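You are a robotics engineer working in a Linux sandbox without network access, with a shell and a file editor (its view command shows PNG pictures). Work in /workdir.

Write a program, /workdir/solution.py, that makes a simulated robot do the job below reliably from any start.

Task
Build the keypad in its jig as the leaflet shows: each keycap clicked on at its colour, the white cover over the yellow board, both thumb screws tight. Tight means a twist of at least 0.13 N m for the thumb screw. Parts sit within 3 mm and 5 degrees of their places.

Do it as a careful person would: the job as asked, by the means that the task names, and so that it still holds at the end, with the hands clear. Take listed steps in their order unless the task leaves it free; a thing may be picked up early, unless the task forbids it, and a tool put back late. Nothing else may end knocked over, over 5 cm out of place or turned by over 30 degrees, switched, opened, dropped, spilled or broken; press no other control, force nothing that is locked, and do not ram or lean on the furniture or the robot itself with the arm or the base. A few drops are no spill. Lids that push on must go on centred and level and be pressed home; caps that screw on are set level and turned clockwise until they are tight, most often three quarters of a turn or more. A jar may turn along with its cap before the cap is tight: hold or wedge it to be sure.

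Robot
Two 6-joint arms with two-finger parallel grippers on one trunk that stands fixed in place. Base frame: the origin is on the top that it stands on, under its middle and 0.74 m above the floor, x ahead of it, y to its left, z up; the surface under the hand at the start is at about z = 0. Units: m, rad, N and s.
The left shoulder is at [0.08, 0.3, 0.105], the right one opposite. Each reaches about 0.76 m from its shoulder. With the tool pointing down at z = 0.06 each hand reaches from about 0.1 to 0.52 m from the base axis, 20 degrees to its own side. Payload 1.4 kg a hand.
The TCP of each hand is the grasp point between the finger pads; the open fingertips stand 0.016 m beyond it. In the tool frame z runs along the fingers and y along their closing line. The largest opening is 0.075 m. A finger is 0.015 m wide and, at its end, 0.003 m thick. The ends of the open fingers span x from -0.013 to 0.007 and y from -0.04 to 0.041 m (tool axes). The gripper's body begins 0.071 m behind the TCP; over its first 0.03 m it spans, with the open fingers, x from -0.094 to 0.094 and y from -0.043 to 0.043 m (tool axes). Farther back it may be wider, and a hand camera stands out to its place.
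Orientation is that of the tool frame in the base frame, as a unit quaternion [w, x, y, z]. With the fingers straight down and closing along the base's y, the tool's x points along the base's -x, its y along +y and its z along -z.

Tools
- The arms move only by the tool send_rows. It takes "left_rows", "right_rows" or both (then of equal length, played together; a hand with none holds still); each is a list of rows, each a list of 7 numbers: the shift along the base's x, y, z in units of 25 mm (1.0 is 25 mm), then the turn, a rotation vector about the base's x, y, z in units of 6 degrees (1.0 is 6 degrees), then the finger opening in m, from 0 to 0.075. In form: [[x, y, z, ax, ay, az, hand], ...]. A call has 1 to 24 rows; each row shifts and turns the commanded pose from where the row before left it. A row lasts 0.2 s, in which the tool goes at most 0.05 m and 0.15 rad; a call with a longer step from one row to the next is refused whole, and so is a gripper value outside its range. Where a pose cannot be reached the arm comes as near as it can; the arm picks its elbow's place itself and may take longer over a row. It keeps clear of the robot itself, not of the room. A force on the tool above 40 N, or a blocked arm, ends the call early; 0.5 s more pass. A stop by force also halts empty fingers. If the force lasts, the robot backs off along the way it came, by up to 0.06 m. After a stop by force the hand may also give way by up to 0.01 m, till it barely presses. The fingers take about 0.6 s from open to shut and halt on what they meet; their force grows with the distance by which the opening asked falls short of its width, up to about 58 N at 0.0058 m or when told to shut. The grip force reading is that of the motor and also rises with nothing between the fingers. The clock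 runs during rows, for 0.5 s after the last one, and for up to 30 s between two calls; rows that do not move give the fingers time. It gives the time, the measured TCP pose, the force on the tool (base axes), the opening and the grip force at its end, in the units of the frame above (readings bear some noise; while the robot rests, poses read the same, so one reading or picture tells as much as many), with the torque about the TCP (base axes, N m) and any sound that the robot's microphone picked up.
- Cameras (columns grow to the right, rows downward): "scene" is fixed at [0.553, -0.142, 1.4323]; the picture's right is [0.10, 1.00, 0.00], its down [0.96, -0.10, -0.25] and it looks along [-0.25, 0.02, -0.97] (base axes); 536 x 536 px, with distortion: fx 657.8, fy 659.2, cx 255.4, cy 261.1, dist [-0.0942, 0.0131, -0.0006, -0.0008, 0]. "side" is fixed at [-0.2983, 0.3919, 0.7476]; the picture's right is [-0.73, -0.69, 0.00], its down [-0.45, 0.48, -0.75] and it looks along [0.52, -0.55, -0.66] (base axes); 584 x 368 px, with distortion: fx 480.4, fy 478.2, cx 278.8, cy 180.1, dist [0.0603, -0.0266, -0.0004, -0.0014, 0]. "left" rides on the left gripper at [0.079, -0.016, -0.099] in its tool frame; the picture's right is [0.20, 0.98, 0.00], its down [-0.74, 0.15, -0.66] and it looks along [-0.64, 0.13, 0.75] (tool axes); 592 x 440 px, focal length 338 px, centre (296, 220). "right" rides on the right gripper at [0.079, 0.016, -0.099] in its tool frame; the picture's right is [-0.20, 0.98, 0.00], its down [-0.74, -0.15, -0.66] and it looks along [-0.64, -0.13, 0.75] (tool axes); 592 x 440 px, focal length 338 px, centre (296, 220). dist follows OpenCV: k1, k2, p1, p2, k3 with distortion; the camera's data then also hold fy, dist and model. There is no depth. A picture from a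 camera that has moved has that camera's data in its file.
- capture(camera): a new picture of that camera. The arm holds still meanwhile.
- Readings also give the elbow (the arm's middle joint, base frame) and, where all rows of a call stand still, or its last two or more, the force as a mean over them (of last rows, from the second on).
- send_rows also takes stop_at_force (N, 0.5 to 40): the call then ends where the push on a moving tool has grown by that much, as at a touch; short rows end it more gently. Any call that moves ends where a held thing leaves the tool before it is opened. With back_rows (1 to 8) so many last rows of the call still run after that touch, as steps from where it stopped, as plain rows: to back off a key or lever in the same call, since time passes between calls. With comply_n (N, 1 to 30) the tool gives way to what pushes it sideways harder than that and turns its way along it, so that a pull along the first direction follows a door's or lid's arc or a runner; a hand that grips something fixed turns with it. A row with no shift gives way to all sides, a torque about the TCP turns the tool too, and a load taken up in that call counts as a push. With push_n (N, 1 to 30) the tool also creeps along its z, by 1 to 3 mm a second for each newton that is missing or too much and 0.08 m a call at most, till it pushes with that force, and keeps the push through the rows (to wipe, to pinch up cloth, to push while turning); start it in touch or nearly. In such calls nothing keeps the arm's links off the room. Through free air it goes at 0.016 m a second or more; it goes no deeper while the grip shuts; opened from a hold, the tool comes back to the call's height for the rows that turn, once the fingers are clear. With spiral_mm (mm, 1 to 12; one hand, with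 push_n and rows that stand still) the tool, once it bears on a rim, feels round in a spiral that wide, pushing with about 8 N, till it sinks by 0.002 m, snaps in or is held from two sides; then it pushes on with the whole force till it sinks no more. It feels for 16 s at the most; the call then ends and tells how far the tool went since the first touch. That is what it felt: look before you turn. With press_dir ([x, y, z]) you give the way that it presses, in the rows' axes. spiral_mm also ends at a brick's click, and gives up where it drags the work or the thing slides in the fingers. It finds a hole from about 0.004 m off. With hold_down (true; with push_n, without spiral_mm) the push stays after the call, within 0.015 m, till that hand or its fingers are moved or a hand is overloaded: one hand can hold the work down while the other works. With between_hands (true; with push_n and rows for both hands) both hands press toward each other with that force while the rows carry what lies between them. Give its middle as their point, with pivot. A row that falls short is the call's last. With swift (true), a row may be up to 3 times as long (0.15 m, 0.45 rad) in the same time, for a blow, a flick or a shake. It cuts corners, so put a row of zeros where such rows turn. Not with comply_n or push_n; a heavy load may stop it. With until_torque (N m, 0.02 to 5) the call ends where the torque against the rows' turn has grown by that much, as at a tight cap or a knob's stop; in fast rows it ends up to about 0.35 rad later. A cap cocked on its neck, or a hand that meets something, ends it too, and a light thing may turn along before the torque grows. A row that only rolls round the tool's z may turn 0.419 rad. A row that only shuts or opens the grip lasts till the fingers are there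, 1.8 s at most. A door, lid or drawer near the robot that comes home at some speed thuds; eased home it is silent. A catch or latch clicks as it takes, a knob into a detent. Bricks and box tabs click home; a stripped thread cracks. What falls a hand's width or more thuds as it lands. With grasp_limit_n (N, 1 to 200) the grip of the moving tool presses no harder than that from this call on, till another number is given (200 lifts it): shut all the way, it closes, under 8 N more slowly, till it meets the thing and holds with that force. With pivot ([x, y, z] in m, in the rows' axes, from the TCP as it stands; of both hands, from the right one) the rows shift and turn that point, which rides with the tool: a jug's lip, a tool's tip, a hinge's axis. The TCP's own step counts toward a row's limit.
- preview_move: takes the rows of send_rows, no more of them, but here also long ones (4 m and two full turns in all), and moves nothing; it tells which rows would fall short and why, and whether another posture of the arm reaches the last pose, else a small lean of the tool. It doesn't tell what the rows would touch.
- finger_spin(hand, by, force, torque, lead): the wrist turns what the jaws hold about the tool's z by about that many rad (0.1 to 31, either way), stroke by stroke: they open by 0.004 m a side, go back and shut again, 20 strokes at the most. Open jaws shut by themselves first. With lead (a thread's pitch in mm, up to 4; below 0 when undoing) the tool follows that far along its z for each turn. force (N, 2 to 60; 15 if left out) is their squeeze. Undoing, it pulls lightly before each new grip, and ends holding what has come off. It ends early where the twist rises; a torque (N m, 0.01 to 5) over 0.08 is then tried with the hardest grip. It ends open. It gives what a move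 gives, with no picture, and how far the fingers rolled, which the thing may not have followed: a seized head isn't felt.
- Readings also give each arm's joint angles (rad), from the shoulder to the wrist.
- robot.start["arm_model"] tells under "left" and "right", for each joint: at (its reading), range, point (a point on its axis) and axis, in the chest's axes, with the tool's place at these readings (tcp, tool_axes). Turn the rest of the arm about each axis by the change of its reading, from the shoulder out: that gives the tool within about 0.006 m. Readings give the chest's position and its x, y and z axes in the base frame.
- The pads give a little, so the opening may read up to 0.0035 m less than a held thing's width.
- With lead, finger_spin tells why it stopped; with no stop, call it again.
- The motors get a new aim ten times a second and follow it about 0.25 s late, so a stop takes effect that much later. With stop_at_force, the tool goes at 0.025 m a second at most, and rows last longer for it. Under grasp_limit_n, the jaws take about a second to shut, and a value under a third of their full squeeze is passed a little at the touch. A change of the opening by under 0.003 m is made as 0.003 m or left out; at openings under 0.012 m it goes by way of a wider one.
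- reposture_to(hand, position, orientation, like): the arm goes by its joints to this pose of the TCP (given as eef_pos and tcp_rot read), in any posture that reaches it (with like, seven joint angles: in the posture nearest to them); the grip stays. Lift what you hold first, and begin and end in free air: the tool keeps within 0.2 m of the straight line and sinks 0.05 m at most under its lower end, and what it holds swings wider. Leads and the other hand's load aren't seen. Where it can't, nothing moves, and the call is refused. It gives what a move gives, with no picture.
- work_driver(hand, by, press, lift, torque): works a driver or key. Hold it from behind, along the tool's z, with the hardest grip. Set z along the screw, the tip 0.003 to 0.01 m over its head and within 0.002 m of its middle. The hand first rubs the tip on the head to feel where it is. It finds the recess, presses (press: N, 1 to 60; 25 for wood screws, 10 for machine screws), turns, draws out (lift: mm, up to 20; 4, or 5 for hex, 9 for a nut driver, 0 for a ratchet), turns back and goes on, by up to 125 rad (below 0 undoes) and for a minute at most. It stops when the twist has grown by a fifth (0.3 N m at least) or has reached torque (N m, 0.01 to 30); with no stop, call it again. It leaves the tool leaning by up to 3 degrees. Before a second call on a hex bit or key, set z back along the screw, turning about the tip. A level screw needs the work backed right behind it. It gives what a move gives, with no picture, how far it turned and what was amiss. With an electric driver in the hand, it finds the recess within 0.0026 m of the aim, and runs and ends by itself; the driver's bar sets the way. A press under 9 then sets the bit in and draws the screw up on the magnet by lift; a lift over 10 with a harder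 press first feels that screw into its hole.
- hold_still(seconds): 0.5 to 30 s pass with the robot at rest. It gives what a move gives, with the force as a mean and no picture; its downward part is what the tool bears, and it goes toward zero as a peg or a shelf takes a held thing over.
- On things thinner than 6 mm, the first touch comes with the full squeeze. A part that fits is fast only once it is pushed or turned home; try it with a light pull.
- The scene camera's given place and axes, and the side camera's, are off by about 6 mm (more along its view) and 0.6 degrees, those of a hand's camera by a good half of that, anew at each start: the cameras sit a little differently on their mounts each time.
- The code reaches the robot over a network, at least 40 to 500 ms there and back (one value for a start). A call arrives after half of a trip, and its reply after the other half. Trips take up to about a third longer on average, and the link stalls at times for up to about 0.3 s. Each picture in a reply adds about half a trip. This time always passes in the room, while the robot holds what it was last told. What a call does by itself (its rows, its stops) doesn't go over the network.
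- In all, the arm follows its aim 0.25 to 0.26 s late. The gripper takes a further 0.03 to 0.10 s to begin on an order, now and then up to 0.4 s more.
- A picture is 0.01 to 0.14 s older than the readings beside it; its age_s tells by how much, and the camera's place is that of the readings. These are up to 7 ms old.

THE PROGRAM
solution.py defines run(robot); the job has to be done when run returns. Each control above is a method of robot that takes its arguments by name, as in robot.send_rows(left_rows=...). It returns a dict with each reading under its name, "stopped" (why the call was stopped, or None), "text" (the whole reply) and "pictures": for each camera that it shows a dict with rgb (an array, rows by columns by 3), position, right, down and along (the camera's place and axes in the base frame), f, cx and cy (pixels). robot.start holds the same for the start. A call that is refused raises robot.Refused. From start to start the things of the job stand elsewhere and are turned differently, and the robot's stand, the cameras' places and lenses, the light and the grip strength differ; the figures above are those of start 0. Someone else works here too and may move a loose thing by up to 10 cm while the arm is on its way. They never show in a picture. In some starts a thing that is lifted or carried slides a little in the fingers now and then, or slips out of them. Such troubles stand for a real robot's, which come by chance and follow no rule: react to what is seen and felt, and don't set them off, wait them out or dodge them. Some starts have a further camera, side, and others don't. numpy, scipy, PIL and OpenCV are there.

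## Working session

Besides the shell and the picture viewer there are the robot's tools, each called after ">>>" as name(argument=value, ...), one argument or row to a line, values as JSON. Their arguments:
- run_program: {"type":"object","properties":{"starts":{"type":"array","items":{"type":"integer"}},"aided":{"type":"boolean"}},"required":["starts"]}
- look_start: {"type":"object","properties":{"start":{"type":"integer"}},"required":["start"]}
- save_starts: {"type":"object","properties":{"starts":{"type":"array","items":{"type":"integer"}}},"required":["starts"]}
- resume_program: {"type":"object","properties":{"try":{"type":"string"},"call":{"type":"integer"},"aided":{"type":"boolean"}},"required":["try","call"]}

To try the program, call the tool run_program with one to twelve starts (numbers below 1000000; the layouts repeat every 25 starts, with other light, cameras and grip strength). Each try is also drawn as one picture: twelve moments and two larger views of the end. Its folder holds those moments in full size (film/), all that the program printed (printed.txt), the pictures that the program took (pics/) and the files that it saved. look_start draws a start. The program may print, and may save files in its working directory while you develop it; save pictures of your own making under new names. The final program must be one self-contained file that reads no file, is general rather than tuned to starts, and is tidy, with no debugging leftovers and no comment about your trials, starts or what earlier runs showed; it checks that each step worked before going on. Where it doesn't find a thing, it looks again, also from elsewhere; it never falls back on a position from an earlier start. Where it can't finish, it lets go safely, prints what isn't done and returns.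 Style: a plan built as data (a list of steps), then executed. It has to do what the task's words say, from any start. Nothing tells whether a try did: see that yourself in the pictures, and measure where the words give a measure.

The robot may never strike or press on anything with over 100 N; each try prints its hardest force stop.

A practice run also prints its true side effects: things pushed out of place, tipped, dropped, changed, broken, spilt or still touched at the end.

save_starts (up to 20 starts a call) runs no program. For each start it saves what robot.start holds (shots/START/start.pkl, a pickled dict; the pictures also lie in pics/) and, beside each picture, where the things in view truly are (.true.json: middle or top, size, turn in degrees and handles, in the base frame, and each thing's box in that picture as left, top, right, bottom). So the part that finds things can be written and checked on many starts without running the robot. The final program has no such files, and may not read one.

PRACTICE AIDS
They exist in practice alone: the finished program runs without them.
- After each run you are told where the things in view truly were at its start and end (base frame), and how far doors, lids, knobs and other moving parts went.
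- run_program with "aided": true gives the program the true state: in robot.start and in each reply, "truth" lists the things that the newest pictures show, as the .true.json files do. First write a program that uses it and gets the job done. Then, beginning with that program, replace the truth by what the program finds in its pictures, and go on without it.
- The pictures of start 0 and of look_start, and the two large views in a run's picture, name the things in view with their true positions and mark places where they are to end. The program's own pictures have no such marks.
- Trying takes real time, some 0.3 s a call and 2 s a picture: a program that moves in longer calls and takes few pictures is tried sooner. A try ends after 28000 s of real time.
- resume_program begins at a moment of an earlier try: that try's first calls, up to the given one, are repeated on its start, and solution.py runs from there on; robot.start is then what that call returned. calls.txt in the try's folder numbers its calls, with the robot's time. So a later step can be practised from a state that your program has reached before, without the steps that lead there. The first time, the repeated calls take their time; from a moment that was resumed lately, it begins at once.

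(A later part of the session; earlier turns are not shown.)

```bash
cd /workdir; cat > /tmp/tab.py <<'E'
import json,glob,pickle,numpy as np,os
def things(i):
    T={}
    for f in glob.glob(f'shots/{i}/pics/*.true.json'):
        for t in json.load(open(f))['things']:
            T[(t['name'],tuple(t['centre']))]=t
    return list(T.values())
if __name__=='__main__':
  for i in range(25):
    T=things(i)
    d=pickle.load(open(f'shots/{i}/start.pkl','rb'))
    print('==',i,list(d['pictures']),'L',d['left_eef_pos'],'R',d['right_eef_pos'],'cam',d['pictures']['scene']['position'],d['pictures']['scene']['f'], d['pictures']['left']['f'])
    for n in ['grey keypad case','yellow keypad board','white keypad cover','thumb screw']:
        print('   ',n[:6],[(t['centre'],t['yaw'],t['tilt']) for t in T if t['name']==n])
    k=np.array([t['centre'] for t in T if 'keycap' in t['name']])
    print('    caps',len(k),k.min(0),k.max(0),'tilts',set(t['tilt'] for t in T if 'keycap' in t['name']), 'others',set(t['name'] for t in T if not any(s in t['name'] for s in ['keycap','keypad','thumb','board rest'])))
E
python3 /tmp/tab.py
```

```text
== 0 ['scene', 'right', 'left', 'side'] L [0.3993, 0.297, 0.1307] R [0.1573, -0.5372, 0.1315] cam [ 0.553  -0.142   1.4323] 657.8 337.7
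    grey k [([0.152, -0.003, 0.016], 98.0, 0)]
    yellow [([0.274, 0.174, 0.019], -94.0, 0)]
    white  [([0.471, 0.225, 0.011], 29.0, 0)]
    thumb  [([0.412, -0.399, 0.017], -105.0, 0), ([0.401, -0.441, 0.017], -105.0, 0)]
    caps 10 [ 0.161 -0.534  0.008] [ 0.336 -0.195  0.008] tilts {0} others set()
== 1 ['scene', 'right', 'left', 'side'] L [0.3997, 0.2965, 0.1302] R [0.3995, -0.2967, 0.1307] cam [-0.0798  0.201   1.0814] 512.3 337.7
    grey k [([0.096, 0.142, 0.016], -154.0, 0)]
    yellow [([0.237, 0.353, 0.019], -96.0, 0)]
    white  [([0.366, 0.164, 0.011], 89.0, 0)]
    thumb  [([0.191, -0.095, 0.013], -2.0, 0), ([0.44, -0.285, 0.017], -70.0, 0)]
    caps 9 [ 0.135 -0.458  0.008] [ 0.355 -0.168  0.008] tilts {0} others {'screw block'}
== 2 ['scene', 'right', 'left', 'side'] L [0.399, 0.2967, 0.1299] R [0.3991, -0.2965, 0.1304] cam [0.5617 0.1089 1.4045] 666.2 337.7
    grey k [([0.158, 0.092, 0.016], -81.0, 0)]
    yellow [([0.242, 0.36, 0.019], -96.0, 0)]
    white  [([0.499, 0.341, 0.011], 158.0, 0)]
    thumb  [([0.386, -0.223, 0.017], -96.0, 0), ([0.382, -0.267, 0.017], -96.0, 0)]
    caps 10 [ 0.171 -0.381  0.008] [ 0.365 -0.025  0.008] tilts {0} others {'screw block'}
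== 3 ['scene', 'right', 'left', 'side'] L [0.3989, 0.2968, 0.1314] R [0.3994, -0.2971, 0.1308] cam [-0.1133 -0.3004  0.8965] 594.0 337.7
    grey k [([0.234, 0.172, 0.016], -92.0, 0)]
    yellow [([0.237, 0.449, 0.019], -119.0, 0)]
    white  [([0.461, 0.549, 0.011], 32.0, 0)]
    thumb  [([0.509, -0.124, 0.013], -97.0, 0), ([0.458, -0.076, 0.013], -175.0, 0)]
    caps 10 [ 0.169 -0.261  0.008] [0.392 0.076 0.008] tilts {0} others {'leaflet'}
== 4 ['scene', 'right', 'left', 'side'] L [0.3991, 0.2965, 0.1091] R [0.3994, -0.2969, 0.1311] cam [-0.3161 -0.2454  0.8511] 546.9 337.7
    grey k [([0.214, 0.207, 0.016], -101.0, 0)]
    yellow [([0.159, 0.456, 0.019], -65.0, 0)]
    white  [([0.367, 0.508, 0.011], -89.0, 0)]
    thumb  [([0.376, -0.13, 0.013], 151.0, 0), ([0.433, -0.079, 0.017], -92.0, 0)]
    caps 10 [ 0.067 -0.234  0.008] [0.386 0.041 0.008] tilts {0} others {'screw block'}
== 5 ['scene', 'right', 'left', 'side'] L [0.3994, 0.2962, 0.1305] R [0.3994, -0.2967, 0.1307] cam [-0.038  -0.3589  0.8944] 545.1 337.7
    grey k [([0.186, 0.192, 0.016], -106.0, 0)]
    yellow [([0.179, 0.452, 0.019], -88.0, 0)]
    white  [([0.491, 0.464, 0.011], 12.0, 0)]
    thumb  [([0.531, -0.089, 0.013], -169.0, 0), ([0.385, -0.172, 0.017], -90.0, 0)]
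    caps 10 [ 0.079 -0.272  0.008] [0.393 0.009 0.008] tilts {0} others {'screw block'}
== 6 ['scene', 'right', 'left', 'side'] L [0.3993, 0.2972, 0.1178] R [0.1572, -0.537, 0.1306] cam [0.4852 0.0541 1.0342] 490.6 337.7
    grey k [([0.218, -0.049, 0.016], -103.0, 0)]
    yellow [([0.222, 0.197, 0.019], -85.0, 0)]
    white  [([0.423, 0.061, 0.011], -95.0, 0)]
    thumb  [([0.385, -0.378, 0.017], -90.0, 0), ([0.354, -0.318, 0.013], 124.0, 0)]
    caps 10 [ 0.12  -0.528  0.008] [ 0.44  -0.236  0.008] tilts {0} others set()
== 7 ['scene', 'right', 'left', 'side'] L [0.3974, 0.2968, 0.1311] R [0.3993, -0.2971, 0.1306] cam [-0.159  -0.0815  1.509 ] 634.6 337.7
    grey k [([0.229, -0.064, 0.016], -94.0, 0)]
    yellow [([0.263, 0.179, 0.019], -89.0, 0)]
    white  [([0.433, 0.257, 0.011], 52.0, 0)]
    thumb  [([0.387, -0.411, 0.017], -96.0, 0), ([0.382, -0.455, 0.017], -96.0, 0)]
    caps 10 [ 0.054 -0.64   0.008] [ 0.414 -0.245  0.008] tilts {0} others {'screw block'}
== 8 ['scene', 'right', 'left', 'side'] L [0.4001, 0.2965, 0.1163] R [0.3995, -0.2966, 0.1309] cam [-0.1157 -0.2176  1.3754] 677.8 337.7
    grey k [([0.206, 0.216, 0.016], 100.0, 0)]
    yellow [([0.219, 0.473, 0.019], -125.0, 0)]
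    white  [([0.406, 0.473, 0.011], -67.0, 0)]
    thumb  [([0.45, 0.08, 0.013], -55.0, 0), ([0.452, 0.001, 0.013], 107.0, 0)]
    caps 9 [ 0.153 -0.211  0.008] [0.333 0.042 0.008] tilts {0} others {'leaflet', 'screw block'}
== 9 ['scene', 'right', 'left', 'side'] L [0.3996, 0.2966, 0.132] R [0.3992, -0.2967, 0.1309] cam [-0.0998  0.0223  0.6186] 270.6 337.7
    grey k [([0.194, 0.182, 0.016], 107.0, 0)]
    yellow [([0.207, 0.515, 0.019], -59.0, 0)]
    white  [([0.526, 0.533, 0.011], -149.0, 0)]
    thumb  [([0.336, -0.031, 0.013], 175.0, 0), ([0.542, -0.09, 0.013], -131.0, 0)]
    caps 10 [ 0.156 -0.23   0.008] [0.445 0.007 0.008] tilts {0} others {'leaflet'}
== 10 ['scene', 'right', 'left', 'side'] L [0.3995, 0.297, 0.1283] R [0.1572, -0.537, 0.1308] cam [0.3353 0.1563 1.1206] 491.9 337.7
    grey k [([0.161, -0.107, 0.016], 109.0, 0)]
    yellow [([0.262, 0.185, 0.019], -65.0, 0)]
    white  [([0.467, 0.094, 0.011], 150.0, 0)]
    thumb  [([0.397, -0.308, 0.017], -99.0, 0), ([0.39, -0.352, 0.017], -99.0, 0)]
    caps 10 [ 0.135 -0.59   0.008] [ 0.425 -0.27   0.008] tilts {0} others set()
== 11 ['scene', 'right', 'left', 'side'] L [0.3993, 0.2962, 0.1304] R [0.399, -0.2965, 0.1308] cam [-0.027 -0.116  1.043] 506.1 337.7
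    grey k [([0.124, 0.008, 0.016], -97.0, 0)]
    yellow [([0.191, 0.41, 0.019], -56.0, 0)]
    white  [([0.439, 0.526, 0.011], -27.0, 0)]
    thumb  [([0.404, -0.105, 0.017], -93.0, 0), ([0.41, -0.203, 0.013], 79.0, 0)]
    caps 10 [ 0.199 -0.284  0.008] [ 0.343 -0.053  0.008] tilts {0} others {'leaflet'}
== 12 ['scene', 'right', 'left', 'side'] L [0.3994, 0.2965, 0.1287] R [0.3996, -0.2963, 0.1308] cam [ 0.5883 -0.2863  0.9148] 548.3 337.7
    grey k [([0.227, 0.194, 0.016], -91.0, 0)]
    yellow [([0.202, 0.43, 0.019], -126.0, 0)]
    white  [([0.391, 0.376, 0.011], -63.0, 0)]
    thumb  [([0.434, 0.031, 0.013], -151.0, 0), ([0.512, -0.099, 0.013], -163.0, 0)]
    caps 10 [ 0.111 -0.179  0.008] [0.483 0.074 0.008] tilts {0} others {'leaflet'}
== 13 ['scene', 'right', 'left', 'side'] L [0.3997, 0.2963, 0.1112] R [0.3998, -0.297, 0.1307] cam [-0.1571 -0.3082  0.8923] 596.8 337.7
    grey k [([0.219, 0.215, 0.016], -78.0, 0)]
    yellow [([0.182, 0.496, 0.019], -67.0, 0)]
    white  [([0.468, 0.428, 0.011], -12.0, 0)]
    thumb  [([0.409, -0.061, 0.017], -75.0, 0), ([0.421, -0.104, 0.017], -75.0, 0)]
    caps 10 [ 0.115 -0.262  0.008] [ 0.438 -0.003  0.008] tilts {0} others {'screw block'}
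== 14 ['scene', 'right', 'left', 'side'] L [0.3992, 0.2967, 0.13] R [0.3994, -0.2969, 0.1306] cam [0.365  1.143  0.3587] 666.0 337.7
    grey k [([0.207, 0.153, 0.016], 85.0, 0)]
    yellow [([0.27, 0.486, 0.019], -90.0, 0)]
    white  [([0.469, 0.529, 0.011], 82.0, 0)]
    thumb  [([0.379, -0.129, 0.013], 46.0, 0), ([0.438, -0.003, 0.017], -62.0, 0)]
    caps 10 [ 0.11  -0.305  0.008] [0.415 0.049 0.008] tilts {0} others {'leaflet'}
== 15 ['scene', 'right', 'left', 'side'] L [0.4, 0.2962, 0.133] R [0.3997, -0.2972, 0.1311] cam [-0.0573 -0.0626  1.0796] 668.8 337.7
    grey k [([0.114, 0.08, 0.016], 100.0, 0)]
    yellow [([0.281, 0.322, 0.019], -117.0, 0)]
    white  [([0.408, 0.397, 0.011], -88.0, 0)]
    thumb  [([0.474, -0.049, 0.017], -106.0, 0), ([0.462, -0.092, 0.017], -106.0, 0)]
    caps 10 [ 0.064 -0.233  0.008] [0.501 0.111 0.008] tilts {0} others set()
== 16 ['scene', 'right', 'left', 'side'] L [0.1575, 0.5371, 0.1299] R [0.3997, -0.2969, 0.1308] cam [0.1565 0.205  1.2202] 428.4 337.7
    grey k [([0.256, 0.095, 0.016], 93.0, 0)]
    yellow [([-0.094, -0.132, 0.019], 80.0, 0)]
    white  [([-0.343, 0.069, 0.011], 40.0, 0)]
    thumb  [([0.224, 0.418, 0.017], 69.0, 0), ([0.24, 0.459, 0.017], 69.0, 0)]
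    caps 10 [0.175 0.182 0.008] [0.414 0.509 0.008] tilts {0} others {'screw block'}
== 17 ['scene', 'right', 'left', 'side'] L [0.3999, 0.296, 0.1169] R [0.4, -0.2968, 0.1307] cam [-0.1308  0.2368  1.3984] 677.8 337.7
    grey k [([0.102, 0.15, 0.016], -17.0, 0)]
    yellow [([0.209, 0.406, 0.019], -57.0, 0)]
    white  [([0.425, 0.437, 0.011], 140.0, 0)]
    thumb  [([0.194, -0.034, 0.013], -50.0, 0), ([0.344, -0.201, 0.017], -92.0, 0)]
    caps 10 [ 0.03  -0.266  0.008] [ 0.308 -0.004  0.008] tilts {0} others {'screw block'}
== 18 ['scene', 'right', 'left', 'side'] L [0.3992, 0.2972, 0.1319] R [0.157, -0.5366, 0.1311] cam [0.3276 0.7901 0.354 ] 640.2 337.7
    grey k [([0.176, -0.106, 0.016], -54.0, 0)]
    yellow [([0.222, 0.172, 0.019], -52.0, 0)]
    white  [([0.47, 0.161, 0.011], -97.0, 0)]
    thumb  [([0.265, -0.356, 0.013], 110.0, 0), ([0.37, -0.483, 0.013], 51.0, 0)]
    caps 10 [ 0.096 -0.492  0.008] [ 0.357 -0.26   0.008] tilts {0} others set()
== 19 ['scene', 'right', 'left', 'side'] L [0.3998, 0.2964, 0.1216] R [0.3997, -0.2966, 0.1305] cam [-0.0884  0.0204  0.6286] 258.1 337.7
    grey k [([0.188, 0.198, 0.016], -88.0, 0)]
    yellow [([0.219, 0.502, 0.019], -102.0, 0)]
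    white  [([0.396, 0.574, 0.011], -115.0, 0)]
    thumb  [([0.407, -0.058, 0.017], -100.0, 0), ([0.472, -0.014, 0.013], 74.0, 0)]
    caps 10 [ 0.115 -0.303  0.008] [0.479 0.073 0.008] tilts {0} others {'leaflet'}
== 20 ['scene', 'right', 'left', 'side'] L [0.3994, 0.2968, 0.1325] R [0.3995, -0.2966, 0.1304] cam [-0.1658 -0.0832  1.4514] 677.8 337.7
    grey k [([0.166, 0.139, 0.016], -92.0, 0)]
    yellow [([0.171, 0.484, 0.019], -102.0, 0)]
    white  [([0.462, 0.573, 0.011], -73.0, 0)]
    thumb  [([0.418, 0.01, 0.013], 124.0, 0), ([0.51, -0.162, 0.013], -77.0, 0)]
    caps 10 [ 0.134 -0.243  0.008] [0.444 0.044 0.008] tilts {0} others {'leaflet'}
== 21 ['scene', 'right', 'left', 'side'] L [0.3995, 0.2966, 0.1321] R [0.3996, -0.2965, 0.1304] cam [-0.111  -0.2317  0.9716] 627.0 337.7
    grey k [([0.206, 0.117, 0.016], 102.0, 0)]
    yellow [([0.234, 0.484, 0.019], -95.0, 0)]
    white  [([0.45, 0.583, 0.011], -144.0, 0)]
    thumb  [([0.442, -0.098, 0.017], -78.0, 0), ([0.451, -0.141, 0.017], -78.0, 0)]
    caps 10 [ 0.165 -0.289  0.008] [ 0.361 -0.015  0.008] tilts {0} others {'leaflet'}
== 22 ['scene', 'right', 'left', 'side'] L [0.3995, 0.2961, 0.1319] R [0.3996, -0.2966, 0.1306] cam [-0.0415  0.0803  1.118 ] 519.1 337.7
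    grey k [([0.245, 0.137, 0.016], -89.0, 0)]
    yellow [([0.216, 0.402, 0.019], -85.0, 0)]
    white  [([0.472, 0.524, 0.011], 176.0, 0)]
    thumb  [([0.509, -0.085, 0.013], -79.0, 0), ([0.404, -0.013, 0.013], -50.0, 0)]
    caps 10 [ 0.124 -0.278  0.008] [0.469 0.086 0.008] tilts {0} others {'leaflet'}
== 23 ['scene', 'right', 'left', 'side'] L [0.3997, 0.2962, 0.1159] R [0.3991, -0.297, 0.1308] cam [0.2882 0.2825 1.123 ] 412.6 337.7
    grey k [([0.192, 0.177, 0.016], 97.0, 0)]
    yellow [([0.229, 0.493, 0.019], -100.0, 0)]
    white  [([0.509, 0.482, 0.011], -59.0, 0)]
    thumb  [([0.38, -0.023, 0.017], -85.0, 0), ([0.396, -0.139, 0.013], -27.0, 0)]
    caps 10 [ 0.146 -0.313  0.008] [0.401 0.009 0.008] tilts {0} others {'leaflet'}
== 24 ['scene', 'right', 'left', 'side'] L [0.3997, 0.2958, 0.1307] R [0.3992, -0.2972, 0.1309] cam [-0.164  -0.2435  0.9631] 602.3 337.7
    grey k [([0.214, 0.161, 0.016], -100.0, 0)]
    yellow [([0.149, 0.461, 0.019], -71.0, 0)]
    white  [([0.48, 0.465, 0.011], 84.0, 0)]
    thumb  [([0.426, -0.101, 0.017], -110.0, 0), ([0.411, -0.142, 0.017], -110.0, 0)]
    caps 10 [ 0.062 -0.3    0.008] [ 0.425 -0.017  0.008] tilts {0} others {'screw block'}
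```

>>> look_start(
  start=3,
)

```text
clock: 0.0
left_eef_pos: [0.3989, 0.2968, 0.1314]
left_tcp_rot: [0.003, -0.005, 1.0, -0.003]
left_ft_force: [-0.2, -0.8, -0.4]
left_wrist_torque: [-0.02, 0.02, -0.02]
left_width: 0.075
left_gripper_force: 0.1
left_joint angles: [0.003, 0.433, 0.0, 1.269, 1.433, 1.564, 0.014]
left_elbow: [0.1909, 0.2991, 0.3451]
right_eef_pos: [0.3994, -0.2971, 0.1308]
right_tcp_rot: [0.003, 0.004, 1.0, 0.003]
right_ft_force: [-0.4, -0.4, -1.0]
right_wrist_torque: [0.02, 0.0, -0.02]
right_width: 0.075
right_gripper_force: 0.0
right_joint angles: [0.003, 0.435, 0.0, 1.271, 1.431, 1.564, 0.012]
right_elbow: [0.1913, -0.299, 0.3442]
chest position: [0.0, -0.0, 0.105]
chest axes: [[1.0, 0.0, 0.0], [0.0, 1.0, 0.0], [0.0, 0.0, 1.0]]
pictures: runs/003_start3/pics/000_scene.png, runs/003_start3/pics/000_right.png, runs/003_start3/pics/000_left.png, runs/003_start3/pics/000_side.png
```

```bash
cd /workdir; python3 -c "
import cv2,numpy as np,os
ims=[cv2.imread(f'shots/{i}/pics/000_scene.png') for i in range(12,25)]
for k in range(2):
    cv2.imwrite(f'/tmp/m{k}.png',np.vstack([np.hstack(ims[k*6+r*3:k*6+r*3+3]) for r in range(2)]))
a=[cv2.imread(f'shots/16/pics/000_{c}.png') for c in ['scene','side','left','right']]
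W=np.zeros((1000,1200,3),np.uint8)
for k,i in enumerate(a):
    y=(k//2)*540;x=(k%2)*600; W[y:y+i.shape[0],x:x+i.shape[1]]=i
cv2.imwrite('/tmp/s16.png',W)
"; cat shots/16/pics/000_scene.true.json | tr '}' '\n' | grep -v keycap; cat shots/3/pics/*.true.json | tr '}' '\n' | grep -v keycap| sort -u
```

```text
{"time_s": 0.0, "things": [{"name": "grey keypad case", "centre": [0.256, 0.095, 0.016], "size": [0.257, 0.056, 0.031], "yaw": 93.0, "tilt": 0, "foot_top_z": [0.0, 0.031], "box": [198, 259, 228, 352]
, {"name": "yellow keypad board", "centre": [-0.094, -0.132, 0.019], "size": [0.19, 0.046, 0.012], "yaw": 80.0, "tilt": 0, "foot_top_z": [0.013, 0.025], "box": [318, 186, 338, 245]
, {"name": "white keypad cover", "centre": [-0.343, 0.069, 0.011], "size": [0.244, 0.056, 0.023], "yaw": 40.0, "tilt": 0, "foot_top_z": [0.0, 0.023], "box": [384, 243, 456, 316]
, {"name": "thumb screw", "centre": [0.224, 0.418, 0.017], "size": [0.018, 0.018, 0.026], "yaw": 69.0, "tilt": 0, "foot_top_z": [0.004, 0.03], "box": [229, 421, 235, 429]
, {"name": "thumb screw", "centre": [0.24, 0.459, 0.017], "size": [0.018, 0.018, 0.026], "yaw": 69.0, "tilt": 0, "foot_top_z": [0.004, 0.03], "box": [224, 437, 231, 444]
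, {"name": "screw block", "centre": [0.232, 0.439, 0.007], "size": [0.09, 0.036, 0.014], "yaw": 69.0, "tilt": 0, "foot_top_z": [0.0, 0.014], "box": [219, 413, 242, 451]
]
, {"name": "leaflet", "centre": [0.586, 0.165, 0.133], "size": [0.42, 0.193, 0.265], "yaw": -89.0, "tilt": 0, "foot_top_z": [0.0, 0.265], "box": [0, 146, 370, 440]
, {"name": "leaflet", "centre": [0.586, 0.165, 0.133], "size": [0.42, 0.193, 0.265], "yaw": -89.0, "tilt": 0, "foot_top_z": [0.0, 0.265], "box": [236, 264, 462, 374]
, {"name": "leaflet", "centre": [0.586, 0.165, 0.133], "size": [0.42, 0.193, 0.265], "yaw": -89.0, "tilt": 0, "foot_top_z": [0.0, 0.265], "box": [244, -27, 497, 234]
, {"name": "leaflet", "centre": [0.586, 0.165, 0.133], "size": [0.42, 0.193, 0.265], "yaw": -89.0, "tilt": 0, "foot_top_z": [0.0, 0.265], "box": [551, 193, 592, 277]
, {"name": "thumb screw", "centre": [0.458, -0.076, 0.013], "size": [0.018, 0.018, 0.026], "yaw": -175.0, "tilt": 0, "foot_top_z": [0.0, 0.026]
, {"name": "thumb screw", "centre": [0.458, -0.076, 0.013], "size": [0.018, 0.018, 0.026], "yaw": -175.0, "tilt": 0, "foot_top_z": [0.0, 0.026], "box": [218, 274, 226, 282]
, {"name": "thumb screw", "centre": [0.458, -0.076, 0.013], "size": [0.018, 0.018, 0.026], "yaw": -175.0, "tilt": 0, "foot_top_z": [0.0, 0.026], "box": [398, 244, 410, 258]
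, {"name": "thumb screw", "centre": [0.509, -0.124, 0.013], "size": [0.018, 0.018, 0.026], "yaw": -97.0, "tilt": 0, "foot_top_z": [0.0, 0.026]
, {"name": "thumb screw", "centre": [0.509, -0.124, 0.013], "size": [0.018, 0.018, 0.026], "yaw": -97.0, "tilt": 0, "foot_top_z": [0.0, 0.026], "box": [201, 299, 210, 307]
, {"name": "thumb screw", "centre": [0.509, -0.124, 0.013], "size": [0.018, 0.018, 0.026], "yaw": -97.0, "tilt": 0, "foot_top_z": [0.0, 0.026], "box": [437, 244, 448, 258]
, {"name": "thumb screw", "centre": [0.509, -0.124, 0.013], "size": [0.018, 0.018, 0.026], "yaw": -97.0, "tilt": 0, "foot_top_z": [0.0, 0.026], "box": [513, 161, 546, 191]
, {"name": "white keypad cover", "centre": [0.461, 0.549, 0.011], "size": [0.244, 0.056, 0.023], "yaw": 32.0, "tilt": 0, "foot_top_z": [0.0, 0.023]
, {"name": "white keypad cover", "centre": [0.461, 0.549, 0.011], "size": [0.244, 0.056, 0.023], "yaw": 32.0, "tilt": 0, "foot_top_z": [0.0, 0.023], "box": [149, 36, 210, 122]
, {"name": "white keypad cover", "centre": [0.461, 0.549, 0.011], "size": [0.244, 0.056, 0.023], "yaw": 32.0, "tilt": 0, "foot_top_z": [0.0, 0.023], "box": [427, 188, 515, 275]
, {"name": "white keypad cover", "centre": [0.461, 0.549, 0.011], "size": [0.244, 0.056, 0.023], "yaw": 32.0, "tilt": 0, "foot_top_z": [0.0, 0.023], "box": [534, 47, 592, 290]
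, {"name": "yellow keypad board", "centre": [0.237, 0.449, 0.019], "size": [0.19, 0.046, 0.012], "yaw": -119.0, "tilt": 0, "foot_top_z": [0.013, 0.025]
, {"name": "yellow keypad board", "centre": [0.237, 0.449, 0.019], "size": [0.19, 0.046, 0.012], "yaw": -119.0, "tilt": 0, "foot_top_z": [0.013, 0.025], "box": [118, 118, 145, 193]
, {"name": "yellow keypad board", "centre": [0.237, 0.449, 0.019], "size": [0.19, 0.046, 0.012], "yaw": -119.0, "tilt": 0, "foot_top_z": [0.013, 0.025], "box": [371, 139, 447, 172]
]
{"time_s": 0.0, "things": [{"name": "grey keypad case", "centre": [0.234, 0.172, 0.016], "size": [0.257, 0.056, 0.031], "yaw": -92.0, "tilt": 0, "foot_top_z": [0.0, 0.031]
{"time_s": 0.0, "things": [{"name": "grey keypad case", "centre": [0.234, 0.172, 0.016], "size": [0.257, 0.056, 0.031], "yaw": -92.0, "tilt": 0, "foot_top_z": [0.0, 0.031], "box": [162, 190, 270, 294]
{"time_s": 0.0, "things": [{"name": "grey keypad case", "centre": [0.234, 0.172, 0.016], "size": [0.257, 0.056, 0.031], "yaw": -92.0, "tilt": 0, "foot_top_z": [0.0, 0.031], "box": [253, 153, 353, 189]
```

View /tmp/m0.png

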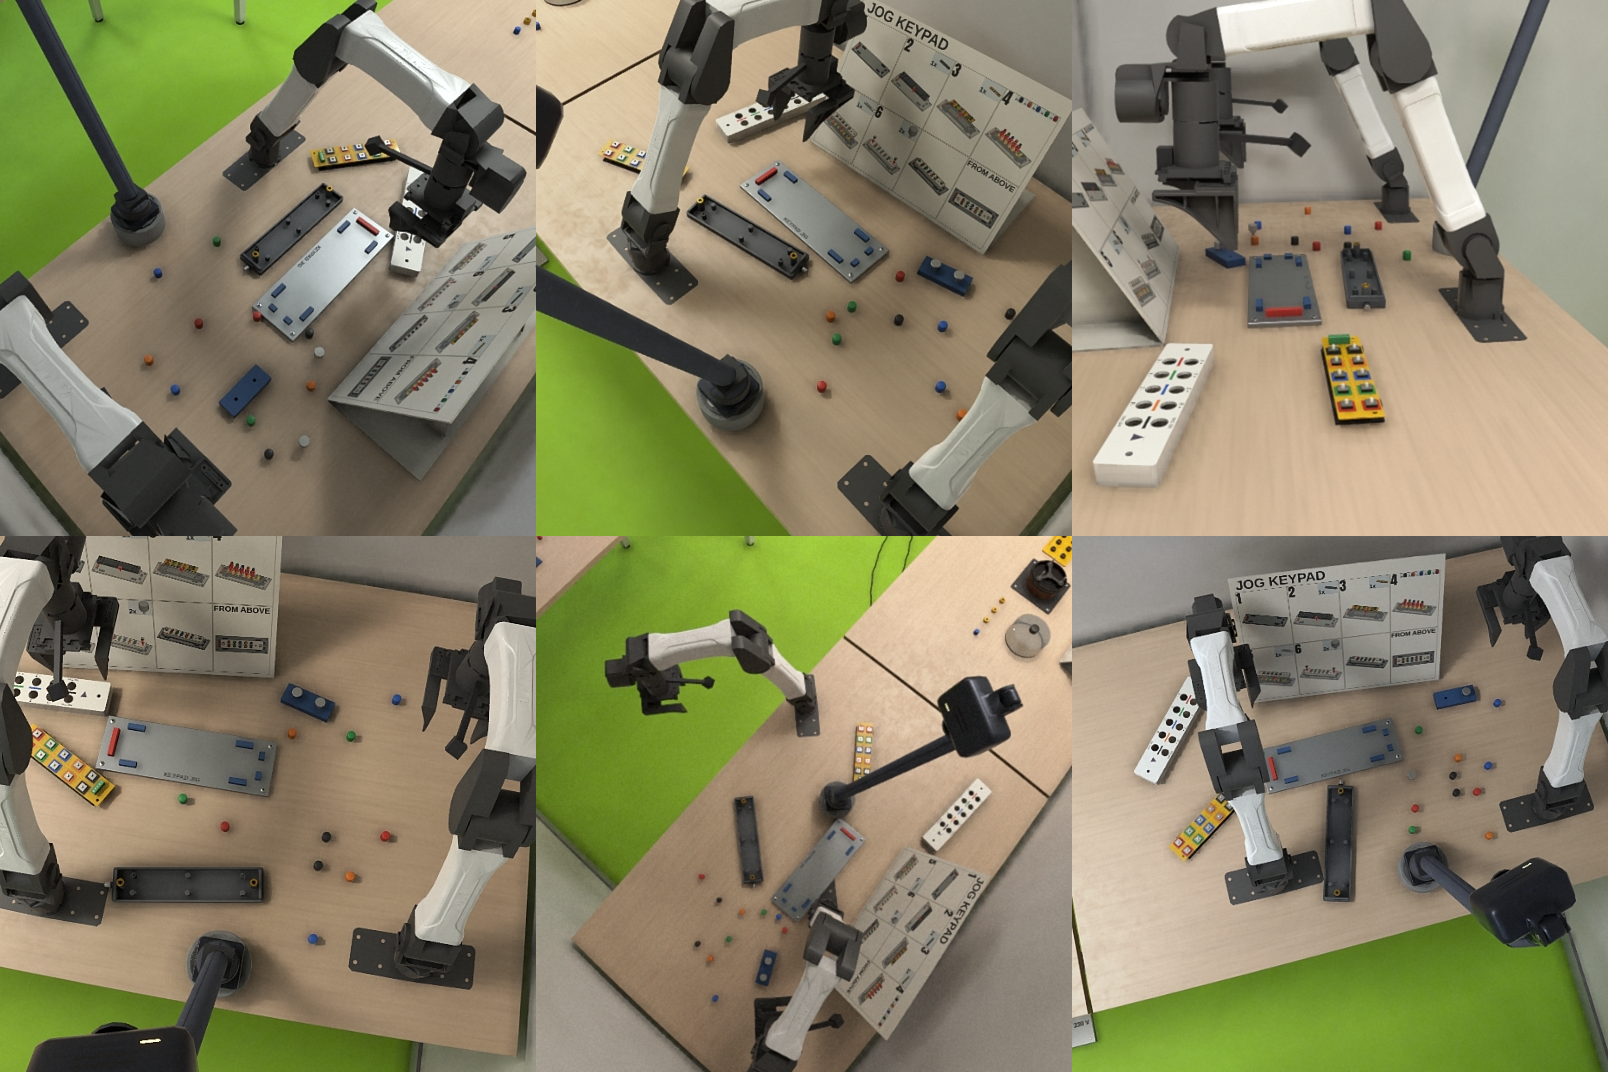

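View /tmp/m1.png

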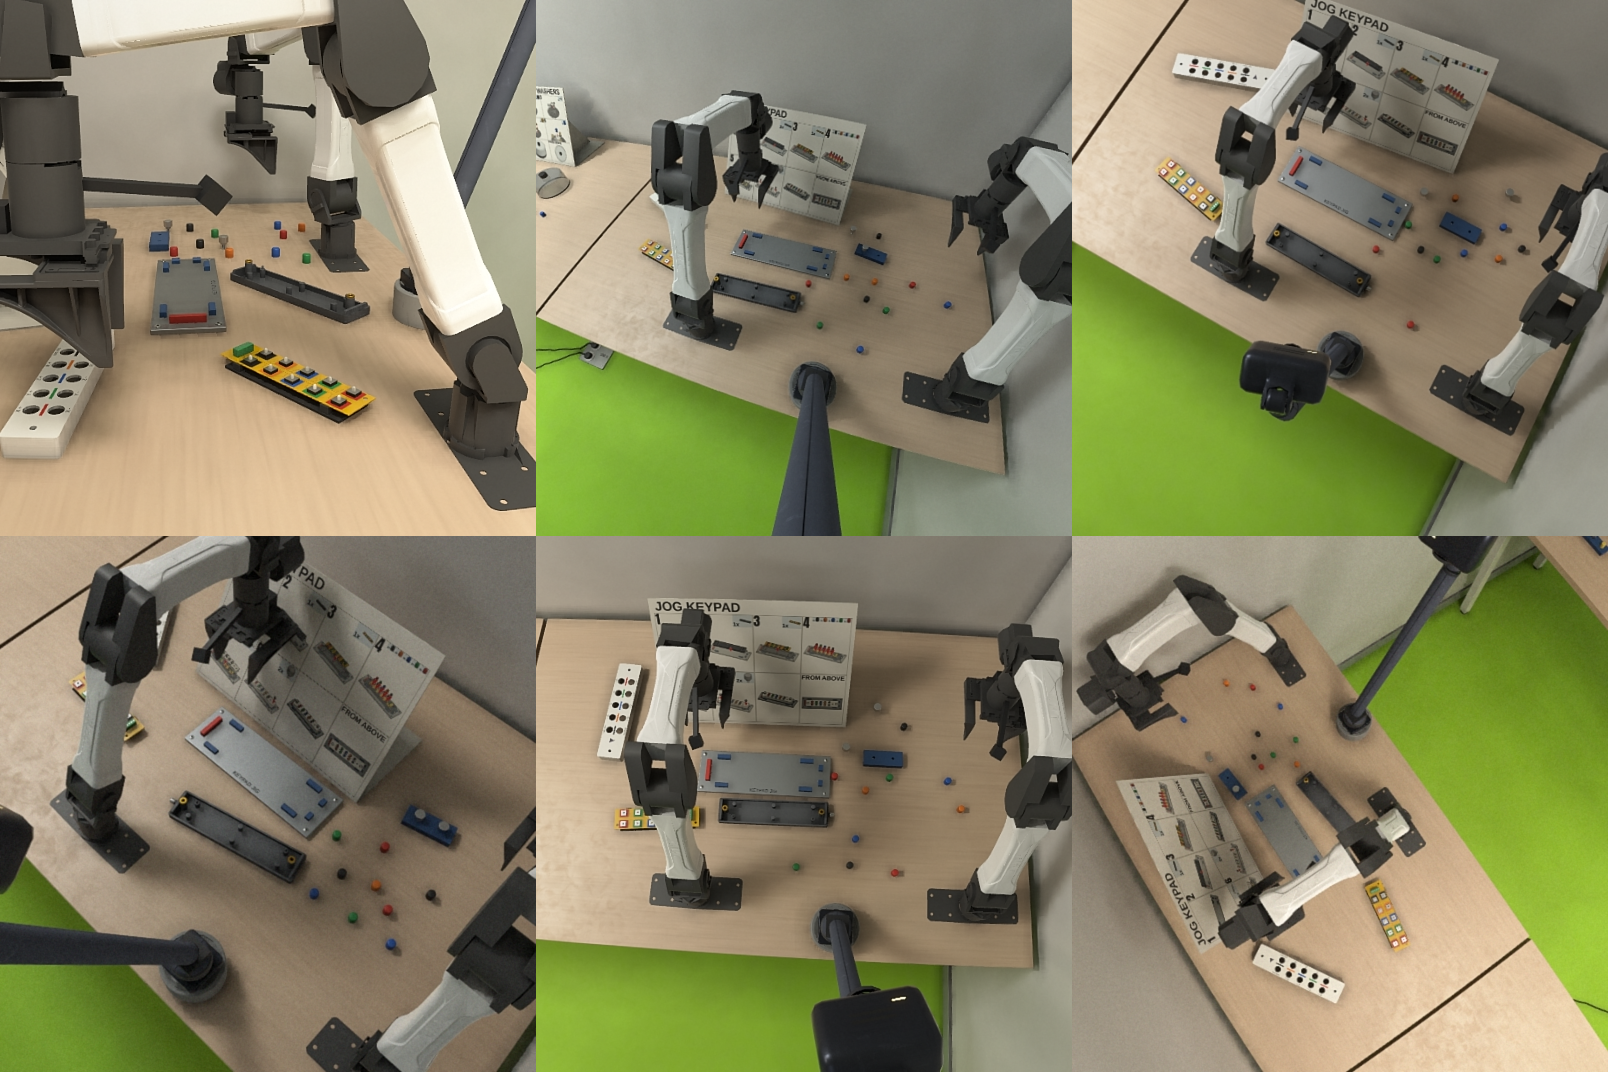

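View /tmp/s16.png

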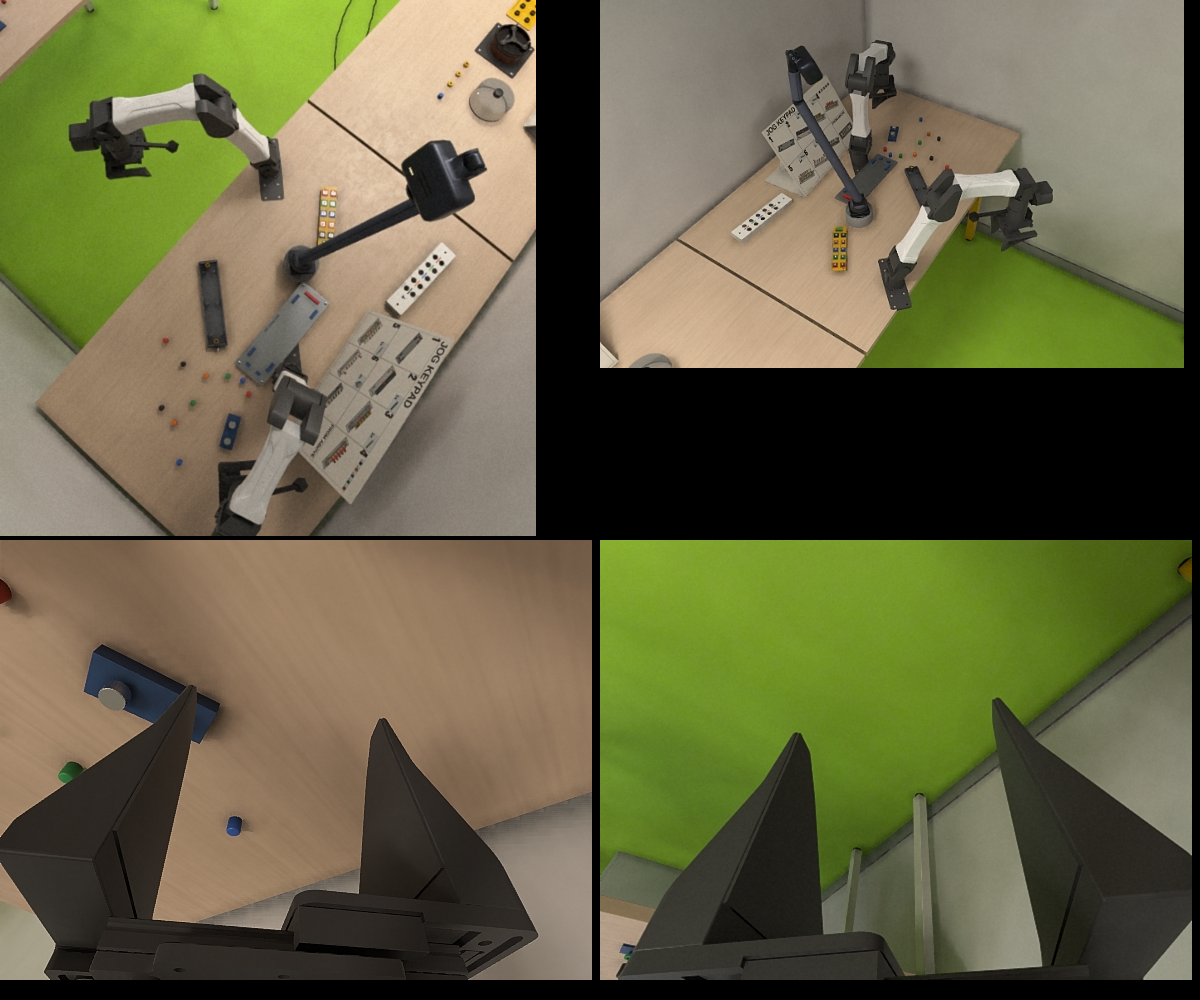

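```bash
mkdir -p /workdir/dev && cd /workdir && cat > solution.py <<'E'
import numpy as np, time, os, pickle
from scipy.spatial.transform import Rotation as Rot
def q2R(q): return Rot.from_quat([q[1],q[2],q[3],q[0]]).as_matrix()
DOWN=np.diag([-1.,1,-1])
def Rz(a): return Rot.from_euler('z',a,degrees=True).as_matrix()
def Ry(a): return Rot.from_euler('y',a,degrees=True).as_matrix()
def run(robot):
    print(os.getcwd(), os.listdir('.'), [m for m in dir(robot) if not m.startswith('_')])
    s=robot.start
    cmd={h:[np.array(s[h+'_eef_pos']),q2R(s[h+'_tcp_rot'])] for h in ('left','right')}
    def go(h,p,R,w=0.075,still=2):
        p=np.array(p,float)
        d=p-cmd[h][0]; r=Rot.from_matrix(R@cmd[h][1].T).as_rotvec()
        n=int(max(1,np.ceil(np.linalg.norm(d)/0.03),np.ceil(np.linalg.norm(r)/0.12)))
        rows=[list(d/n/0.025)+list(np.degrees(r)/n/6)+[w]]*n+[[0]*6+[w]]*still
        t=time.time()
        o=robot.send_rows(**{h+'_rows':rows})
        cmd[h]=[p,R]
        e=np.array(o[h+'_eef_pos'])-p
        er=np.degrees(Rot.from_matrix(q2R(o[h+'_tcp_rot'])@R.T).as_rotvec())
        print(h,p,'err mm',np.round(e*1000,1),'deg',er.round(1),'F',o[h+'_ft_force'],o['stopped'],list(o['pictures']),o['clock'],round(time.time()-t,2))
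        return o
    def cap(h):
        t=time.time();o=robot.capture(camera=h); print('cap',o['clock'],round(time.time()-t,2)); return o
    o=go('left',[0.35,0.2,0.2],DOWN); print(o['text']); print(o.keys())
    o=cap('left'); print(o['text']); print(o.keys())
    # leaflet
    for y in (0.05,-0.05):
        go('left',[0.33,y,0.15],Rz(-20)@Ry(-25)@DOWN); cap('left')
    go('left',[0.38,0.0,0.11],Rz(-10)@Ry(-25)@DOWN); cap('left')
    go('left',[0.35,0.2,0.2],DOWN)
    go('left',[0.30,0.18,0.12],DOWN); cap('left')
    go('left',[0.28,0.18,0.06],DOWN); cap('left')
    go('left',[0.28,0.18,0.12],Rz(-45)@DOWN)
    go('left',[0.28,0.12,0.10],Rz(-90)@DOWN); cap('left')
    go('left',[0.20,0.02,0.12],Rz(-45)@DOWN); cap('left')
    go('left',[0.17,0.06,0.07],Rz(-45)@DOWN); cap('left')
    go('left',[0.35,0.2,0.15],DOWN)
    go('left',[0.48,0.23,0.10],Rz(-30)@DOWN); cap('left')
    go('left',[0.35,0.35,0.15],DOWN)
    go('right',[0.3,-0.3,0.2],DOWN); cap('right')
    go('right',[0.36,-0.12,0.15],DOWN); cap('right')
    go('right',[0.33,-0.22,0.06],DOWN); cap('right')
    go('right',[0.36,-0.18,0.15],Ry(-25)@DOWN); cap('right')
    go('right',[0.40,-0.20,0.11],Ry(-25)@DOWN); cap('right')
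    go('right',[0.36,-0.35,0.12],DOWN)
    go('right',[0.405,-0.42,0.06],DOWN); cap('right')
    go('right',[0.24,-0.40,0.04],DOWN); cap('right')
    go('right',[0.24,-0.40,0.15],DOWN,w=0.0); cap('right')
    go('right',[0.24,-0.40,0.15],DOWN,w=0.02); cap('right')
E
```

```text
(no output)
```

>>> run_program(
  starts=[0],
  aided=true,
)

```text
start 0: the program crashed; ended at 1 s after 2 calls; force stops 0; side effects: none; picture: runs/004_start0/film.png
truly, at the start (base frame, m): grey keypad case middle [0.152, -0.003, 0.016], turned 98.0 degrees; yellow keypad board middle [0.274, 0.174, 0.019], turned -94.0 degrees; white keypad cover middle [0.471, 0.225, 0.011], turned 29.0 degrees; red keycap middle [0.161, -0.446, 0.008], turned -144.0 degrees; red keycap middle [0.241, -0.195, 0.008], turned -109.0 degrees; green keycap middle [0.301, -0.306, 0.008], turned -171.0 degrees; green keycap middle [0.229, -0.357, 0.008], turned -108.0 degrees; blue keycap middle [0.228, -0.473, 0.008], turned 93.0 degrees; blue keycap middle [0.336, -0.391, 0.008], turned -92.0 degrees; orange keycap middle [0.237, -0.293, 0.008], turned 78.0 degrees; orange keycap middle [0.275, -0.534, 0.008], turned 47.0 degrees; black keycap middle [0.239, -0.396, 0.008], turned 169.0 degrees; black keycap middle [0.201, -0.437, 0.008], turned 121.0 degrees; thumb screw middle [0.412, -0.399, 0.017], turned -105.0 degrees; thumb screw middle [0.401, -0.441, 0.017], turned -105.0 degrees; board rest middle [0.274, 0.174, 0.007], turned -94.0 degrees
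truly, at the end (base frame, m): grey keypad case middle [0.152, -0.003, 0.016], turned 98.0 degrees; yellow keypad board middle [0.274, 0.174, 0.019], turned -94.0 degrees; white keypad cover middle [0.471, 0.225, 0.011], turned 29.0 degrees; red keycap middle [0.161, -0.446, 0.008], turned -144.0 degrees; red keycap middle [0.241, -0.195, 0.008], turned -109.0 degrees; green keycap middle [0.301, -0.306, 0.008], turned -171.0 degrees; green keycap middle [0.229, -0.357, 0.008], turned -108.0 degrees; blue keycap middle [0.228, -0.473, 0.008], turned 93.0 degrees; blue keycap middle [0.336, -0.391, 0.008], turned -92.0 degrees; orange keycap middle [0.237, -0.293, 0.008], turned 78.0 degrees; orange keycap middle [0.275, -0.534, 0.008], turned 47.0 degrees; black keycap middle [0.239, -0.396, 0.008], turned 169.0 degrees; black keycap middle [0.201, -0.437, 0.008], turned 121.0 degrees; thumb screw middle [0.412, -0.399, 0.017], turned -105.0 degrees; thumb screw middle [0.401, -0.441, 0.017], turned -105.0 degrees; board rest middle [0.274, 0.174, 0.007], turned -94.0 degrees
/workdir/runs/004_start0 ['.link', 'solution.py', 'printed.txt', 'pics'] ['Refused', 'start']
left [0.35 0.2  0.2 ] err mm [ 25.5  48.4 -38.7] deg [-0.6 -0.5 -0.3] F [0.3, 0.7, -1.5] None [] 1.2 1.16
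clock: 1.2
left_eef_pos: [0.3755, 0.2484, 0.1613]
left_tcp_rot: [0.004, 0.003, 1.0, -0.005]
left_ft_force: [0.3, 0.7, -1.5]
left_wrist_torque: [-0.04, -0.02, -0.04]
left_width: 0.075
left_gripper_force: 0.1
left_joint angles: [0.14, 0.363, 0.0, 1.246, 1.522, 1.562, 0.133]
left_elbow: [0.173, 0.2841, 0.352]
left hand out of reach, approached as far as the arm can: row 3 (row 3: joint 4 at its end (1 is at the shoulder); short by 0.015 m and 0.0 rad)
right_eef_pos: [0.1572, -0.5372, 0.1315]
right_tcp_rot: [-0.005, 0.004, 1.0, 0.002]
right_ft_force: [1.0, 0.1, -0.2]
right_wrist_torque: [-0.03, -0.01, 0.0]
right_width: 0.075
right_gripper_force: 0.1
right_joint angles: [-1.03, 0.023, 0.0, 1.78, 1.347, 1.578, -1.021]
right_elbow: [0.0731, -0.322, 0.3691]
left joints allow a turn about the tool's z of: [2.269, -1.92]
chest position: [-0.0, -0.0, 0.1051]
chest axes: [[1.0, 0.0, 0.0], [0.0, 1.0, 0.0], [0.0, 0.0, 1.0]]
dict_keys(['stopped', 'text', 'clock', 'left_eef_pos', 'left_tcp_rot', 'left_ft_force', 'left_wrist_torque', 'left_width', 'left_gripper_force', 'left_joint angles', 'left_elbow', 'left hand out of reach, approached as far as the arm can', 'right_eef_pos', 'right_tcp_rot', 'right_ft_force', 'right_wrist_torque', 'right_width', 'right_gripper_force', 'right_joint angles', 'right_elbow', "left joints allow a turn about the tool's z of", 'chest position', 'chest axes', 'truth', 'pictures'])
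Traceback (most recent call last):
  File "solution.py", line 26, in run
    o=cap('left'); print(o['text']); print(o.keys())
  File "solution.py", line 24, in cap
    t=time.time();o=robot.capture(camera=h); print('cap',o['clock'],round(time.time()-t,2)); return o
                                                         ~^^^^^^^^^
KeyError: 'clock'
```

```bash
cd /workdir && cat runs/004_start0/calls.txt; ls runs/004_start0 runs/004_start0/pics; cat > dev/kin0.py <<'E'
import numpy as np
from scipy.spatial.transform import Rotation as Rot
def q2R(q): return Rot.from_quat([q[1],q[2],q[3],q[0]]).as_matrix()
DOWN=np.diag([-1.,1,-1])
def Rz(a): return Rot.from_euler('z',a,degrees=True).as_matrix()
def Ry(a): return Rot.from_euler('y',a,degrees=True).as_matrix()
def Rx(a): return Rot.from_euler('x',a,degrees=True).as_matrix()
def rv(v): return Rot.from_rotvec(v).as_matrix()
class Kin:
    def __init__(s,start,h):
        m=start['arm_model'][h]; use=[0,1,3,4,5,6]; c=np.array(start['chest position'])
        s.at=np.array(m['at'])[use]; s.rng=np.array(m['range'])[use]
        s.pt=np.array(m['point'])[use]+c; s.ax=np.array(m['axis'])[use]; s.ax/=np.linalg.norm(s.ax,axis=1)[:,None]
        s.p=np.array(m['tcp'])+c; s.R=Rot.from_matrix(np.array(m['tool_axes']).T).as_matrix()
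    def fk(s,q):
        R=np.eye(3);t=np.zeros(3);P=[];A=[]
        for i in range(6):
            P.append(R@s.pt[i]+t);A.append(R@s.ax[i])
            r=rv(s.ax[i]*(q[i]-s.at[i])); t=t+R@(s.pt[i]-r@s.pt[i]); R=R@r
        p=R@s.p+t; A=np.array(A);P=np.array(P)
        return p,R@s.R,np.vstack([np.cross(A,p-P).T,A.T]),P
    def ik(s,p,R,q):
        q=np.array(q,float)
        for _ in range(40):
            a,B,J,_=s.fk(q); e=np.r_[p-a,Rot.from_matrix(R@B.T).as_rotvec()]
            if np.abs(e).max()<1e-5: break
            d=J.T@np.linalg.solve(J@J.T+1e-4*np.eye(6),e); q=q+d*min(1,0.5/np.abs(d).max())
        return q,np.minimum(q-s.rng[:,0],s.rng[:,1]-q).min() if np.abs(e).max()<1e-3 else -9
E
python3 - <<'E'
import sys; sys.path.insert(0,'dev')
from kin0 import *
import pickle
st=pickle.load(open('shots/1/start.pkl','rb'))
for h in ('left','right'):
    m=st['arm_model'][h]; print(h,m['at'],m['point'],m['axis'],m['tcp'],m['tool_axes'],sep='\n')
K=Kin(st,'left')
print('max z for tool down / lean vs radial distance from joint 1')
for lean in (-15,-5,0,5,10,20,30):
  row=[]
  for r in np.arange(0.06,0.70,0.04):
    ok=[z for z in np.arange(0.0,0.4,0.01) if K.ik(np.array([0.06+r,0.3,z]),Ry(-lean)@DOWN,K.at)[1]>0.0]
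    row.append(f'{r:.2f}:'+(f'{min(ok)*100:.0f}-{max(ok)*100:.0f}' if ok else 'x'))
  print(lean,' '.join(row))
E
```

```text
1 1.2 s send_rows
2 1.3 s capture
runs/004_start0:
calls.txt
film
film.png
pics
printed.txt
solution.py

runs/004_start0/pics:
000_left.json
000_left.png
000_right.json
000_right.png
000_scene.json
000_scene.png
000_side.json
000_side.png
002_left.json
002_left.png
left
[0.00489, 0.43354, 0.0, 1.27444, 1.42628, 1.56277, 0.01309]
[[0.06, 0.3, -0.0409], [0.08, 0.2999, 0.0], [0.08, 0.2999, 0.0], [0.1909, 0.2993, 0.2396], [0.4418, 0.2981, 0.2656], [0.4818, 0.2979, 0.1919], [0.4426, 0.2978, 0.1563]]
[[0.0, 0.0, -1.0], [0.0049, 1.0, 0.0], [0.0, 0.0, 0.0], [0.0049, 1.0, 0.0], [0.0049, 1.0, 0.0], [1.0, -0.0049, 0.0075], [-0.0075, 0.008, 0.9999]]
[0.3996, 0.2964, 0.025]
[[-0.9999, -0.0081, -0.0074], [-0.008, 0.9999, -0.008], [0.0075, -0.008, -0.9999]]
right
[0.00384, 0.43267, 0.0, 1.27304, 1.42785, 1.56259, 0.01309]
[[0.06, -0.3, -0.0409], [0.08, -0.2999, 0.0], [0.08, -0.2999, 0.0], [0.1907, -0.2995, 0.2397], [0.4415, -0.2985, 0.2662], [0.4816, -0.2984, 0.1925], [0.4424, -0.2983, 0.1569]]
[[0.0, 0.0, 1.0], [-0.0038, 1.0, 0.0], [0.0, 0.0, 0.0], [-0.0038, 1.0, 0.0], [-0.0038, 1.0, 0.0], [-1.0, -0.0038, -0.0081], [0.008, 0.0082, -0.9999]]
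[0.3995, -0.2968, 0.0256]
[[-0.9999, 0.0093, -0.008], [0.0092, 0.9999, 0.0083], [0.008, 0.0082, -0.9999]]
max z for tool down / lean vs radial distance from joint 1
-15 0.06:0-11 0.10:0-12 0.14:0-13 0.18:0-13 0.22:0-12 0.26:0-11 0.30:0-9 0.34:0-6 0.38:0-2 0.42:x 0.46:x 0.50:x 0.54:x 0.58:x 0.62:x 0.66:x
-5 0.06:0-11 0.10:0-14 0.14:0-15 0.18:0-16 0.22:0-16 0.26:0-15 0.30:0-14 0.34:0-12 0.38:0-9 0.42:0-5 0.46:x 0.50:x 0.54:x 0.58:x 0.62:x 0.66:x
0 0.06:0-12 0.10:0-14 0.14:0-16 0.18:0-17 0.22:0-18 0.26:0-17 0.30:0-16 0.34:0-15 0.38:0-12 0.42:0-9 0.46:0-3 0.50:x 0.54:x 0.58:x 0.62:x 0.66:x
5 0.06:0-12 0.10:0-15 0.14:0-17 0.18:0-19 0.22:0-19 0.26:0-19 0.30:0-19 0.34:0-17 0.38:0-15 0.42:0-12 0.46:0-7 0.50:x 0.54:x 0.58:x 0.62:x 0.66:x
10 0.06:0-13 0.10:0-16 0.14:0-19 0.18:0-20 0.22:0-21 0.26:0-21 0.30:0-21 0.34:0-20 0.38:0-18 0.42:0-15 0.46:0-11 0.50:0-4 0.54:x 0.58:x 0.62:x 0.66:x
20 0.06:0-14 0.10:0-19 0.14:0-22 0.18:0-24 0.22:0-25 0.26:0-26 0.30:0-25 0.34:0-25 0.38:0-23 0.42:0-21 0.46:0-18 0.50:0-13 0.54:0-5 0.58:x 0.62:x 0.66:x
30 0.06:1-17 0.10:0-22 0.14:0-26 0.18:0-28 0.22:0-29 0.26:0-30 0.30:0-30 0.34:0-30 0.38:0-29 0.42:0-27 0.46:0-24 0.50:0-20 0.54:0-15 0.58:0-7 0.62:x 0.66:x
```

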